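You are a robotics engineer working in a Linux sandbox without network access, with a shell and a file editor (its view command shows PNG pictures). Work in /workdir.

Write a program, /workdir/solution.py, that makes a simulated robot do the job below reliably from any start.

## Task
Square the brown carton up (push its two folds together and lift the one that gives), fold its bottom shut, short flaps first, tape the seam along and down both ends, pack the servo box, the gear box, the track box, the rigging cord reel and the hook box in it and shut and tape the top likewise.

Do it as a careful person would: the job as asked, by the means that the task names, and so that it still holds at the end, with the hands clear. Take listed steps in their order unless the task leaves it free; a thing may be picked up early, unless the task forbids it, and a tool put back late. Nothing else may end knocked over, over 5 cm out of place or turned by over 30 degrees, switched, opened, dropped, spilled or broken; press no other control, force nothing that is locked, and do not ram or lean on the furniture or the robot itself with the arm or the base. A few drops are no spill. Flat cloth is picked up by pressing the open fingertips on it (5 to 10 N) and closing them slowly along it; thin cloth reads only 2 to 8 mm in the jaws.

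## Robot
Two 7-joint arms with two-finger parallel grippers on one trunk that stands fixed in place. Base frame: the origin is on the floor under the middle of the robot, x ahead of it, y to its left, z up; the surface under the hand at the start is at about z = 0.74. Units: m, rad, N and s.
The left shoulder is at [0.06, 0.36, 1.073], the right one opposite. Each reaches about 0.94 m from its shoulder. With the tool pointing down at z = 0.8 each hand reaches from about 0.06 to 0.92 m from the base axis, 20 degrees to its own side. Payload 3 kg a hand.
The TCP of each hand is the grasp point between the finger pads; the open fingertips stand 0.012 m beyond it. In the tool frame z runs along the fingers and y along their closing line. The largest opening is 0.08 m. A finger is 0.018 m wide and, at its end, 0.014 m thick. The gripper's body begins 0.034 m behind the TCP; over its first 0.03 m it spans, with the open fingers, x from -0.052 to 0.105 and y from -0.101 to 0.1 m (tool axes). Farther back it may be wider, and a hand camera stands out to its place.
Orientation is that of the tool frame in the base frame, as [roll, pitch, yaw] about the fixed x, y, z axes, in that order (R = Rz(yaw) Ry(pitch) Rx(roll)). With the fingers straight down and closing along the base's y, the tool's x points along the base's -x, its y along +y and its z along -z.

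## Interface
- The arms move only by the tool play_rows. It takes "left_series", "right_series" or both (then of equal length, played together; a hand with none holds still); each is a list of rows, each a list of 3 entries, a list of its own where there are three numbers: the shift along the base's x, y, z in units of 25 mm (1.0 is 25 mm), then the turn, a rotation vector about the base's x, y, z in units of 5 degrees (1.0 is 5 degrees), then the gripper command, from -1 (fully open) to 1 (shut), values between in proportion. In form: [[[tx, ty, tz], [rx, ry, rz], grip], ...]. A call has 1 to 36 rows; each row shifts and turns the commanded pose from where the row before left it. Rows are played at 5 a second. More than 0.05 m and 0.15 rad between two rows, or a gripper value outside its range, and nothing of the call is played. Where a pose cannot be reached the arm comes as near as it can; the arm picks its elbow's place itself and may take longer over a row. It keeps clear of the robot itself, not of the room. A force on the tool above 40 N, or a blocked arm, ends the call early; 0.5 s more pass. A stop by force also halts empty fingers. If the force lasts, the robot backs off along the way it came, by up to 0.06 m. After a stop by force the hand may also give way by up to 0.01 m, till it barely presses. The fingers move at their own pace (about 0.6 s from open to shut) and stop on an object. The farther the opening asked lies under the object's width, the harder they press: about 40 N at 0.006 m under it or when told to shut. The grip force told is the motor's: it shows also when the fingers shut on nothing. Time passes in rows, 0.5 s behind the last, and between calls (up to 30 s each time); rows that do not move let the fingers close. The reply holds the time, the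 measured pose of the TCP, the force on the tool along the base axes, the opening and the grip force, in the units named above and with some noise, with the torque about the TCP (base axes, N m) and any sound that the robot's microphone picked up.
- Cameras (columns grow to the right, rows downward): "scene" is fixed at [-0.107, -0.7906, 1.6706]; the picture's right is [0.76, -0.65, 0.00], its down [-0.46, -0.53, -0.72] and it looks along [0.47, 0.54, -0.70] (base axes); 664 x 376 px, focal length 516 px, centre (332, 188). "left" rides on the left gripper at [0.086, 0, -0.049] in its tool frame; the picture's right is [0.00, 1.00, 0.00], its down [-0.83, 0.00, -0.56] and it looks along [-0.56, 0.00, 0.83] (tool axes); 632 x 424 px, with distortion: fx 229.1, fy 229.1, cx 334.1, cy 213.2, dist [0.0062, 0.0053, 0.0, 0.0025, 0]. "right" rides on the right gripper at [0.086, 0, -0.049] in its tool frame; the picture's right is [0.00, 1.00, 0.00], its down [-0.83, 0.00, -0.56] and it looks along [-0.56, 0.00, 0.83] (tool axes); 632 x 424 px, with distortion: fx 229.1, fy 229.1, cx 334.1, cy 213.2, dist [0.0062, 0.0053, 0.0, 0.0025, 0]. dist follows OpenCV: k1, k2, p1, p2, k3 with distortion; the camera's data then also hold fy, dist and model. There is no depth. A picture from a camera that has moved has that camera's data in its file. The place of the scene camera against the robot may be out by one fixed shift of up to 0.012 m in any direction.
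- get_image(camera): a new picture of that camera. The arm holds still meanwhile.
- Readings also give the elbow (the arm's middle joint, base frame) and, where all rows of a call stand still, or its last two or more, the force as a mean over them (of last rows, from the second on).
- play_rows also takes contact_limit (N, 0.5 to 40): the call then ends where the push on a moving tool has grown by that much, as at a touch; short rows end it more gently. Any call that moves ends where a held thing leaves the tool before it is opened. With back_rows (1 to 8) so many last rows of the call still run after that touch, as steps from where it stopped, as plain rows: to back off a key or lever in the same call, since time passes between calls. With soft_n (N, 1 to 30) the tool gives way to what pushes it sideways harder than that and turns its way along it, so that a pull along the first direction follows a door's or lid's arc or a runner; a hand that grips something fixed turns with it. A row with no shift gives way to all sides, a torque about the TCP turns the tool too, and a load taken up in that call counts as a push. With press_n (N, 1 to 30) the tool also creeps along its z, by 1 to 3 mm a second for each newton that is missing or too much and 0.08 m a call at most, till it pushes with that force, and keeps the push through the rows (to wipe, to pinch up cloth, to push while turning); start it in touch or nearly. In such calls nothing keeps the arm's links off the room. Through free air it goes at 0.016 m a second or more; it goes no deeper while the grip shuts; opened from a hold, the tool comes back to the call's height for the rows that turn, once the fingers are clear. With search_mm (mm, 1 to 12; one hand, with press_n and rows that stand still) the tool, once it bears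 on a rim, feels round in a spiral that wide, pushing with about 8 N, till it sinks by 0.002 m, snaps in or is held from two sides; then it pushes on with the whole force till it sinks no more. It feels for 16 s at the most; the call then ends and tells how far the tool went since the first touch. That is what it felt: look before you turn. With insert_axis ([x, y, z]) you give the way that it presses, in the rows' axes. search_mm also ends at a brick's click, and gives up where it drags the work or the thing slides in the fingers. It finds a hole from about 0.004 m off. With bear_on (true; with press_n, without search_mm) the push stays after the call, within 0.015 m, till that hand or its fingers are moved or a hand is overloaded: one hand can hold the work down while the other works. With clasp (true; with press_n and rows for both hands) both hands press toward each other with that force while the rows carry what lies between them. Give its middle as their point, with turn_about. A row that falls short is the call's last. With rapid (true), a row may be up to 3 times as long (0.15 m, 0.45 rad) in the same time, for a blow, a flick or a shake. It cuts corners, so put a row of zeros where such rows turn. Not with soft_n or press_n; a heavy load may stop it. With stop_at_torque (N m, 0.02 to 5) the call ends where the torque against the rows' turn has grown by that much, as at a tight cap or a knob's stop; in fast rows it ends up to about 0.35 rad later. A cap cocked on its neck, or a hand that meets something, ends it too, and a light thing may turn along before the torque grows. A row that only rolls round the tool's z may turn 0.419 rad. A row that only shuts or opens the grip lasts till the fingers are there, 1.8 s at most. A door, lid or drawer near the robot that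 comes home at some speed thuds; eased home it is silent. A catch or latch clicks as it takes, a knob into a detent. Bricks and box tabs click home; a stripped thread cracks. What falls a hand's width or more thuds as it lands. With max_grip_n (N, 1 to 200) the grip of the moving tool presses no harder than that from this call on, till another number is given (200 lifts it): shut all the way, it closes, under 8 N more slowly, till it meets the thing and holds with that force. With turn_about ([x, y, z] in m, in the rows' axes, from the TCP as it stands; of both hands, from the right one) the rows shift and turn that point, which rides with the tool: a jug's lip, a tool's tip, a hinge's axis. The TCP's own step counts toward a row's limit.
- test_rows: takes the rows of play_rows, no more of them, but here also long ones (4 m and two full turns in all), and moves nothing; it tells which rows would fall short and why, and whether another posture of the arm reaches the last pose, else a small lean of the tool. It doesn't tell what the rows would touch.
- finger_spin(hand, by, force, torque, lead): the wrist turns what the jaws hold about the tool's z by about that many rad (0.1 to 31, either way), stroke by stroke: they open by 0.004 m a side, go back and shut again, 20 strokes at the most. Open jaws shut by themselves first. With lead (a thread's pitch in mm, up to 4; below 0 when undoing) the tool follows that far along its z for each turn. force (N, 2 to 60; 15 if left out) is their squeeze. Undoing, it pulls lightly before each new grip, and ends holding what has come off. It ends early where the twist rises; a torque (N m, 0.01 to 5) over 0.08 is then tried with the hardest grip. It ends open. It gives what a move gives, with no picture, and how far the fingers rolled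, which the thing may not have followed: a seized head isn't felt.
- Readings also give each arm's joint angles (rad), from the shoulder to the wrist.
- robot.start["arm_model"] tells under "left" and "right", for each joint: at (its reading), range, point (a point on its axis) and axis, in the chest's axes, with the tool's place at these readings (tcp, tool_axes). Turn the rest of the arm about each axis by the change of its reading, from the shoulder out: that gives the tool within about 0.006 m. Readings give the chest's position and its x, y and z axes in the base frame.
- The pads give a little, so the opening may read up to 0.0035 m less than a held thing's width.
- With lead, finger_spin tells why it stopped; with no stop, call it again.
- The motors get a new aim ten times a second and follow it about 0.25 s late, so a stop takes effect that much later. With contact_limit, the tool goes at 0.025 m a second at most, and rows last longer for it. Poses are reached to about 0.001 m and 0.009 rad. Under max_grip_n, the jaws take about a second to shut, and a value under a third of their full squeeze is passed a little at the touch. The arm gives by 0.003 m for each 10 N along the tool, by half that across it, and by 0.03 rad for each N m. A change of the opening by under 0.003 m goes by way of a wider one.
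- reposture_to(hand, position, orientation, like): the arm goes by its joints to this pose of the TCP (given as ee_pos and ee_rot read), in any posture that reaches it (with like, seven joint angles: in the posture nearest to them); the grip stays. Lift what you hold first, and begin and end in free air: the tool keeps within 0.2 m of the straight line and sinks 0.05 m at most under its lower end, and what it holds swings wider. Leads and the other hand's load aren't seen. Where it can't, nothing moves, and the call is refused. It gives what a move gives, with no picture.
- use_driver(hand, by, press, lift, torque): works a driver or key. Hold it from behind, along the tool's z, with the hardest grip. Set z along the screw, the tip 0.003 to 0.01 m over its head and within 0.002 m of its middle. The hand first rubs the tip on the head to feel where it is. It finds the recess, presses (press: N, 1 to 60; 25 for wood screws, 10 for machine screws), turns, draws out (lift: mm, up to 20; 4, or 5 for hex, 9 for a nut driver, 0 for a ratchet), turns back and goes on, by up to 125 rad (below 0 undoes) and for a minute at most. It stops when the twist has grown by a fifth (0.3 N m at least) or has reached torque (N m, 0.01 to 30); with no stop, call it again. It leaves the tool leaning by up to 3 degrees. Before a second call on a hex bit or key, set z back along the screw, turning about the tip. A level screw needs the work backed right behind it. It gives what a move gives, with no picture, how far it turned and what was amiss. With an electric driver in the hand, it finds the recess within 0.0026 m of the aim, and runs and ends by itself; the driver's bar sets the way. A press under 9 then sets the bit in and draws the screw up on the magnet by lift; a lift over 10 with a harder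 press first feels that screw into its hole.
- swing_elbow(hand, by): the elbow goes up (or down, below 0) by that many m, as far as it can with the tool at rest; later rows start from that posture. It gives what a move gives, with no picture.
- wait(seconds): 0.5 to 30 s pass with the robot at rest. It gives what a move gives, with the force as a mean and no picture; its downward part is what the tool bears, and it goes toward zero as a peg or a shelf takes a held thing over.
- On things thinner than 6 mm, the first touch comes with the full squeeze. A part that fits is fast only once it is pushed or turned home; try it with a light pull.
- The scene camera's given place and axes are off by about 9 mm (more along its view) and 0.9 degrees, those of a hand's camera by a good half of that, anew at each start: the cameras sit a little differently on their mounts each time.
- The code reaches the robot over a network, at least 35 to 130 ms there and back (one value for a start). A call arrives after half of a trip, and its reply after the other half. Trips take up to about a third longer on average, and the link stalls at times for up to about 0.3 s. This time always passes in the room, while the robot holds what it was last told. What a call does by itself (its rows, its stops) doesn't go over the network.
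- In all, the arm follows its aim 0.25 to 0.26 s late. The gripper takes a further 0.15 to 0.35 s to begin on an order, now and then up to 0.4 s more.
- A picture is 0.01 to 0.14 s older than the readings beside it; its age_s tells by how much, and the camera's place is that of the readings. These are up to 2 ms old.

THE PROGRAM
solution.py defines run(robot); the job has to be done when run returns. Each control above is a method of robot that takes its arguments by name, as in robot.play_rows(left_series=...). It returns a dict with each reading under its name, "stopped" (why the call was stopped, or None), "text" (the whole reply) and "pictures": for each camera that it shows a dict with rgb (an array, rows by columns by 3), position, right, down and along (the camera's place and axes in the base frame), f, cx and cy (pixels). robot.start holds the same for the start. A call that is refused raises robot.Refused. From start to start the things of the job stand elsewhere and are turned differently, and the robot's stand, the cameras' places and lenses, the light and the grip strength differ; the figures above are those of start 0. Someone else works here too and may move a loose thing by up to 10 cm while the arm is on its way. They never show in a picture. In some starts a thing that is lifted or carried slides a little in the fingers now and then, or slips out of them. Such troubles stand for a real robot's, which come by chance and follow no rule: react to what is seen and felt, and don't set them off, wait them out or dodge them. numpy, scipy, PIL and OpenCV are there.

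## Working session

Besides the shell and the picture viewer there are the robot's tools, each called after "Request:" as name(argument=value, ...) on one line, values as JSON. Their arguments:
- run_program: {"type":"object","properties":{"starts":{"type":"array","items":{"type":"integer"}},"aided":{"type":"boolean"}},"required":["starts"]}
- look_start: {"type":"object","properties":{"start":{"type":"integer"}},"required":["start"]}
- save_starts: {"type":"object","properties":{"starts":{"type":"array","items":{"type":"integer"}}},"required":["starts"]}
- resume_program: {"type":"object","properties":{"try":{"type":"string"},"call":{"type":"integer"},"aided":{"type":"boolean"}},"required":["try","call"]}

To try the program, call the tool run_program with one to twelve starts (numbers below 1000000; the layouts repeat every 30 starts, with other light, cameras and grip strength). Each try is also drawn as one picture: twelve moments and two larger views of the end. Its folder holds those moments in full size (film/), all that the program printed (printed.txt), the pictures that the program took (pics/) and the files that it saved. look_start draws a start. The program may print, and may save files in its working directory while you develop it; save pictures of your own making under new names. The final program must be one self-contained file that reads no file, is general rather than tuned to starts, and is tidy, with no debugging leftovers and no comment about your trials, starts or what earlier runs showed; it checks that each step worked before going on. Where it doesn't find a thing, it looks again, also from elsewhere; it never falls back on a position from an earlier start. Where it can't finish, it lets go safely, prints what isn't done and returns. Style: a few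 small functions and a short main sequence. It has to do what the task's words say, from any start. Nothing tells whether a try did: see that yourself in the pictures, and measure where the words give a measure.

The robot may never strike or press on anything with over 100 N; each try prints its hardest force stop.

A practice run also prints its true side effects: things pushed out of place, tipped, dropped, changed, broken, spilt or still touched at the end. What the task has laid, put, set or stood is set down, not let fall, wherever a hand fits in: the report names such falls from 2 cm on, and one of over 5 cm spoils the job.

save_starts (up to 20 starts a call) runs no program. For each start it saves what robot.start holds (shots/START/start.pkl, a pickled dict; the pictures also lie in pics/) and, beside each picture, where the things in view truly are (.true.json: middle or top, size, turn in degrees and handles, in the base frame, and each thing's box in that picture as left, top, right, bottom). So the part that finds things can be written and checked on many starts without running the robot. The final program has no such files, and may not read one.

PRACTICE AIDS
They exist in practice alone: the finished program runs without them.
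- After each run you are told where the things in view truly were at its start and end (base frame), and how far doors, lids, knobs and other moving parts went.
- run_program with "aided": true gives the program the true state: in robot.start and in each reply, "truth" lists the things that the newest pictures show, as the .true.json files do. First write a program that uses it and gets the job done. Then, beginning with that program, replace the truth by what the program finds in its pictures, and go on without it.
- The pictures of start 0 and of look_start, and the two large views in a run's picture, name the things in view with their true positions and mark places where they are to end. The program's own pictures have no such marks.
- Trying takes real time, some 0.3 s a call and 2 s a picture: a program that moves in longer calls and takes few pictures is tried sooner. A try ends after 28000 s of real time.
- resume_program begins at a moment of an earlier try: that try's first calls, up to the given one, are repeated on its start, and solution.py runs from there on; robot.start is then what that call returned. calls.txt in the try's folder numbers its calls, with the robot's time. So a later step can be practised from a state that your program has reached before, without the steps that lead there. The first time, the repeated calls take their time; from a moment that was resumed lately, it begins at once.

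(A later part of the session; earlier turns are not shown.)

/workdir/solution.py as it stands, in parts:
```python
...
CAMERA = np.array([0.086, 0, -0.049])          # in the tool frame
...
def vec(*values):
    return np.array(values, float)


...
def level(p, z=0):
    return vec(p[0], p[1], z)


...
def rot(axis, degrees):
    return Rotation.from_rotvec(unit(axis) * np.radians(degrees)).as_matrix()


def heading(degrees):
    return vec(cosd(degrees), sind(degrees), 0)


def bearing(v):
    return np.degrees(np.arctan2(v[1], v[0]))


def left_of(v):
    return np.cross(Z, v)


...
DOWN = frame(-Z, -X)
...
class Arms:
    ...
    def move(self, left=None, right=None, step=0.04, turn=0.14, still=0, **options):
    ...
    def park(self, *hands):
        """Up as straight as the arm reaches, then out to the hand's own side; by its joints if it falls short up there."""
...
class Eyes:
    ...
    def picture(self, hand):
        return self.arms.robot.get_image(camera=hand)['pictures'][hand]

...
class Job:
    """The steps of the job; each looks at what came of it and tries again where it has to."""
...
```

```bash
cd /workdir && cat src/dbg.py | head -40; for s in 300 303 306 309 312 314 317 320 322 324 326 328; do echo $s $(tail -1 runs/079_start$s/calls.txt | cut -c1-110); done; cat mont.py
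```

```text
import pickle
np.set_printoptions(precision=4, suppress=True, linewidth=160)
_log=open('log.txt','w'); _trace=open('trace.pkl','wb'); _S=dict(seen={},heard=0)
def log(*a): print(*a,file=_log,flush=True)
def truth(r): return {t['name'].replace('brown carton ',''): t for t in r.get('truth', [])}
def flaps(T): return ' '.join('%s=%.0f'%(n[0]+n.split()[1][0].upper(),t['now']) for n,t in sorted(T.items()) if 'now' in t and abs(t['now'])>3 and abs(t['now']-90)>1.5)
def dbg_things(arms,T):
    for n,t in T.items():
        if 'now' in t or 'centre' not in t: continue
        c=vec(*t['centre']); near=min(np.linalg.norm(arms.pose(h)[0]-c) for h in HANDS)<(.24 if n=='brown carton' else .09)
        old=_S['seen'].get(n); _S['seen'][n]=c,near
        if old and np.linalg.norm(c-old[0])>.008 and not near and not old[1]: log('  MOVED t=%.0f'%arms.now['time'],n,old[0],c)
def dbg_move(arms,joints=False):
    _S['sounds']=(_S.get('sounds','')+''.join(l for l in arms.now['text'].splitlines() if l.startswith('heard')))[-80:]
    pickle.dump({k:v for k,v in arms.now.items() if k not in('pictures',)},_trace); _trace.flush()
    dbg_things(arms,truth(arms.now))
    if arms.now['left_elbow'][1]>_S.get('wall',.6)-.12: log('  ELBOW t=%.0f'%arms.now['time'],arms.now['left_elbow'])
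    if joints: log('  posture t=%.0f'%arms.now['time'],*(np.round(arms.now[h+'_joint angles'][:3],2) for h in HANDS))
    extra=[l[:200] for l in arms.now['text'].split('\n') if not l.startswith(('time','left_','right_','chest','left joints','right joints','stops so','heard: rip'))]
    if extra or arms.now['stopped']: log('  TXT t=%.0f'%arms.now['time'],extra)
def dbg(arms,tag,show=False):
    T=truth(arms.now); c=T.get('brown carton',{})
    log('[%s] t=%.0f'%(tag,arms.now['time']),c.get('centre',''),c.get('yaw',''),c.get('tilt',''),flaps(T) if show else T.get('right wall',{}).get('now',''),'L',arms.force('left').round(0),'R',arms.force('right').round(0))
def dbg_frame(top,ahead,side): _S['top'],_S['F']=top,np.column_stack([ahead,side,Z])
def dbg_tape(arms,tag):
    F=_S['F']; h=_S.pop('sounds','')
    log('   ',tag,((roller_at(arms.pose('right'))-_S['top'])@F*1000).round(1),'F',(arms.force('right')@F+Z*4.2).round(0),'T %.2f'%(arms.torque('right')@F[:,1]),arms.opening('right'),h.replace('heard:',''))
def true_pose(T,kind,c0,u0):
    if kind in CARTON:
        t=T['brown carton']; u=heading(t['yaw']); c=vec(*t['centre'])
        if kind=='tube' and 'back wall' in T: c=vec(*T['back wall']['centre'])*.7+c*.3
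        if kind not in('flat','tube'):
            if 'inside' in T: c=vec(*T['inside']['top'])
            else: c=min((c+s*np.cross(Z,u)*.0715 for s in(1,-1)),key=lambda q:np.linalg.norm((q-c0)[:2]))
    else:
        t=T[{'tape gun':'red tape gun'}.get(kind,kind)]; u=heading(t['yaw']); c=vec(*t['centre'])
        if 'reel' in kind: u=u0
        if kind=='leaflet': u=np.cross(u*np.sign(u[1]),Z); c=c-u*.0965
    return c,u*np.sign(u@u0)
dbg_log=log
300 385 911.3 s reposture_to
303 403 963.8 s play_rows
306 387 905.3 s play_rows
309 381 916.8 s play_rows
312 405 964.6 s play_rows
314 489 1118.7 s play_rows
317 385 934.1 s play_rows
320 381 880.5 s play_rows
322 388 902.1 s play_rows
324 391 955.6 s play_rows
326 583 1350.3 s play_rows
328 385 924.3 s play_rows
import sys,cv2,numpy as np
# usage: mont.py out cols scale files...
out,cols,sc=sys.argv[1],int(sys.argv[2]),float(sys.argv[3])
ims=[]
for f in sys.argv[4:]:
    flip=f.endswith('@'); f=f.rstrip('@')
    im=cv2.imread(f)
    if flip: im=im[::-1,::-1].copy()
    im=cv2.resize(im,None,fx=sc,fy=sc,interpolation=cv2.INTER_CUBIC if sc>1 else cv2.INTER_AREA)
    cv2.putText(im,f.split('/')[-1][:-4],(4,14),0,0.5,(0,255,255),1)
    ims.append(im)
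H=max(i.shape[0] for i in ims);W=max(i.shape[1] for i in ims)
ims=[cv2.copyMakeBorder(i,0,H-i.shape[0],0,W-i.shape[1],0) for i in ims]
while len(ims)%cols: ims.append(np.zeros_like(ims[0]))
cv2.imwrite(out,np.vstack([np.hstack(ims[i:i+cols]) for i in range(0,len(ims),cols)]))
```

```bash
cd /workdir && cat > probe_ends.py <<'EOF'


def run(robot):
    job = Job(robot); arms, eyes = job.arms, job.eyes
    arms.park()
    T = {t['name'].replace('brown carton ', ''): t for t in robot.get_image(camera='scene').get('truth', [])}
    t = T['brown carton']; u = heading(t['yaw']); c = vec(*t['centre']); u = u * np.sign(u[0])
    s = np.sign((vec(*T['back wall']['centre']) - c) @ left_of(u)) if 'back wall' in T else -1
    c = c + s * left_of(u) * .0715
    print(c, u, list(T))
    for sg, lean, back, up in ((1, 0, .07, .125), (-1, -10, .08, .115)):
        R = rot(Z, bearing(u)) @ rot(Z, 0 if sg > 0 else 179) @ rot(Y, lean) @ DOWN
        p = c - sg * u * (.1 + back) + Z * up - R @ CAMERA
        if sg < 0:
            arms.move(right=[(vec(.5, -.2, 1.1), rot(Z, 100) @ DOWN)])
        try:
            arms.move(right=[(level(p, 1.05), R, -1), (p,)], still=2)
        except Trouble as e:
            print(e)
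        eyes.picture('right')
        arms.move(right=[(level(p, 1.08),)])
EOF
cat final_v3.py probe_ends.py > solution.py
```

```text
(no output)
```

Request:
resume_program(try="079_start314", call=489, aided=true)

```text
start 314: the program ran to its end; ended at 1136 s after 11 calls; force stops 0; side effects: none; picture: runs/082_start314/film.png
truly, at the start (base frame, m): brown carton middle [0.56, -0.19, 0.742], turned -74.0 degrees; servo box middle [0.549, 0.09, 0.759], turned -83.0 degrees; brown carton inside top [0.522, -0.201, 0.813], turned -74.0 degrees; gear box middle [0.554, -0.01, 0.758], turned -92.0 degrees; track box middle [0.46, 0.078, 0.76], turned -90.0 degrees; rigging cord reel middle [0.464, -0.024, 0.76], turned 93.0 degrees; hook box middle [0.639, 0.029, 0.761], turned -81.0 degrees; yellow duster middle [0.685, 0.259, 0.756]; blue bench towel middle [0.545, 0.29, 0.756]; goods board middle [0.547, 0.04, 0.743], turned -87.0 degrees; brown carton back wall middle [0.599, -0.324, 0.751], turned to 178.0 degrees (shut 90.0, open 0.0); brown carton back bottom flap middle [0.521, -0.347, 0.751], turned to 0.0 degrees (shut 90.0, open 0.0); brown carton back top flap middle [0.677, -0.302, 0.751], turned to 0.0 degrees (shut 90.0, open 0.0); red tape gun middle [0.569, -0.548, 0.775], turned 0.0 degrees; leaflet middle [0.85, -0.275, 0.873], turned -90.0 degrees; brown carton front bottom flap middle [0.482, -0.212, 0.742], turned to 0.0 degrees (shut 90.0, open 0.0)
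truly, at the end (base frame, m): brown carton middle [0.496, -0.164, 0.787], turned 29.0 degrees; servo box middle [0.548, -0.25, 0.756], turned -61.0 degrees; gear box middle [0.518, -0.197, 0.755], turned -61.0 degrees; track box middle [0.575, -0.199, 0.761], turned -60.0 degrees; rigging cord reel middle [0.469, -0.21, 0.761], turned 121.0 degrees; hook box middle [0.501, -0.273, 0.762], turned -60.0 degrees; brown carton right top flap middle [0.589, -0.195, 0.829], turned to 89.7 degrees (shut 90.0, open 0.0); brown carton back top flap middle [0.549, -0.258, 0.833], turned to 89.4 degrees (shut 90.0, open 0.0); brown carton front top flap middle [0.513, -0.195, 0.833], turned to 90.0 degrees (shut 90.0, open 0.0); brown carton right wall middle [0.62, -0.177, 0.787], turned to 89.9 degrees (shut 90.0, open 0.0); brown carton left top flap middle [0.473, -0.259, 0.829], turned to 89.7 degrees (shut 90.0, open 0.0); brown carton back wall middle [0.566, -0.289, 0.787], turned to 90.1 degrees (shut 90.0, open 0.0); brown carton left wall middle [0.442, -0.277, 0.787], turned to 89.9 degrees (shut 90.0, open 0.0); brown carton front bottom flap middle [0.513, -0.195, 0.742], turned to 90.0 degrees (shut 90.0, open 0.0); leaflet middle [0.85, -0.275, 0.873], turned -90.0 degrees; brown carton left bottom flap middle [0.473, -0.259, 0.745], turned to 89.7 degrees (shut 90.0, open 0.0)
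truly, parts that move: brown carton back wall turns from 90 (shut) to 0 (open) degrees: 178 at the start, 45 to 178 on the way, 90.1 at the end; brown carton back bottom flap turns from 90 (shut) to 0 (open) degrees: 0 at the start, 0 to 90.2 on the way, 90 at the end; brown carton back top flap turns from 90 (shut) to 0 (open) degrees: 0 at the start, -0.6 to 89.6 on the way, 89.4 at the end; brown carton front bottom flap turns from 90 (shut) to 0 (open) degrees: 0 at the start, 0 to 90.3 on the way, 90 at the end; brown carton left wall turns from 90 (shut) to 0 (open) degrees: 2 at the start, 2 to 135 on the way, 89.9 at the end; brown carton left top flap turns from 90 (shut) to 0 (open) degrees: 0 at the start, 0 to 134.2 on the way, 89.7 at the end; brown carton left bottom flap turns from 90 (shut) to 0 (open) degrees: 0 at the start, 0 to 134.1 on the way, 89.7 at the end; brown carton front top flap turns from 90 (shut) to 0 (open) degrees: 0 at the start, -0.4 to 90.1 on the way, 90 at the end
[ 0.53066389 -0.22653531  0.787     ] [0.87461971 0.48480962 0.        ] ['brown carton', 'servo box', 'inside', 'gear box', 'track box', 'rigging cord reel', 'hook box', 'back top flap', 'red tape gun', 'left top flap', 'back wall', 'blue bench towel', 'yellow duster', 'right top flap', 'front top flap', 'tape gun board']
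```

```bash
cd /workdir && cp final_v3.py solution.py; ls runs | tail -2; ls runs/082*/pics | tail
```

```text
081_start312
082_start314
551_scene.json
551_scene.png
553_right.json
553_right.png
557_right.json
557_right.png
```

```bash
cd /workdir && cmp solution.py final_v3.py && echo restored; python3 mont.py v/ends314.png 2 1.3 runs/082_start314/pics/553_right.png runs/082_start314/pics/557_right.png
```

```text
restored
```

View /workdir/v/ends314.png

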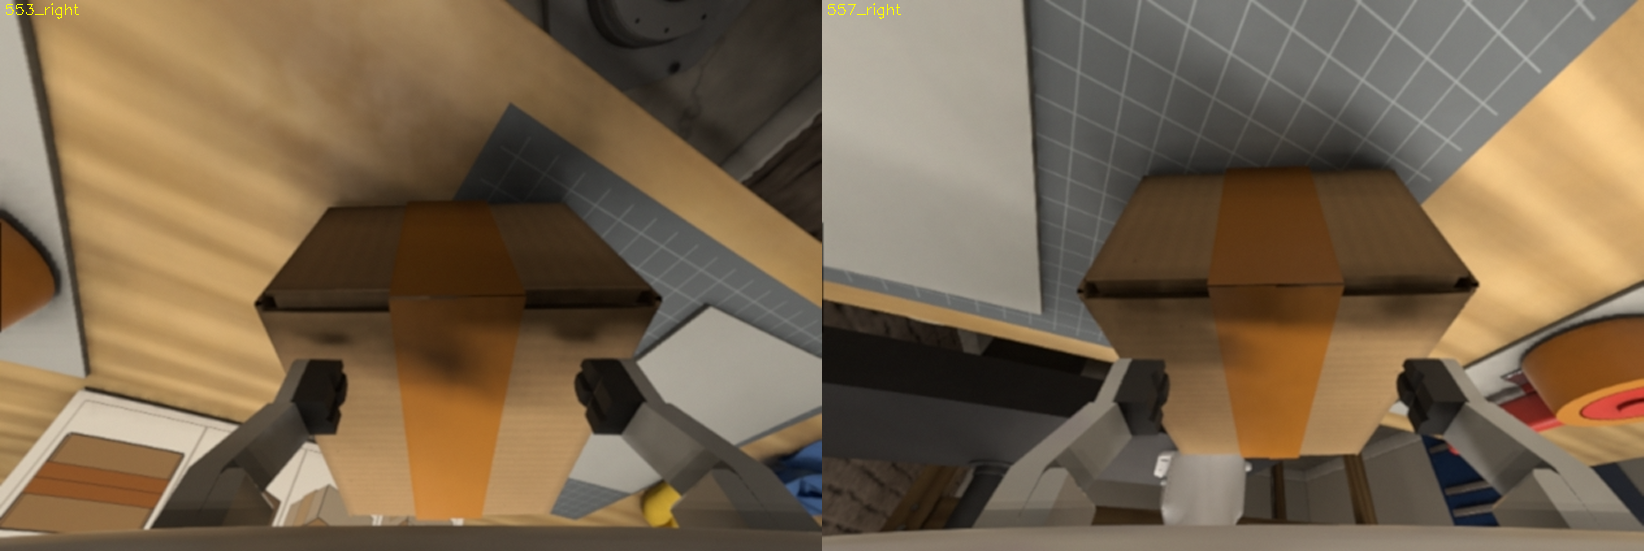

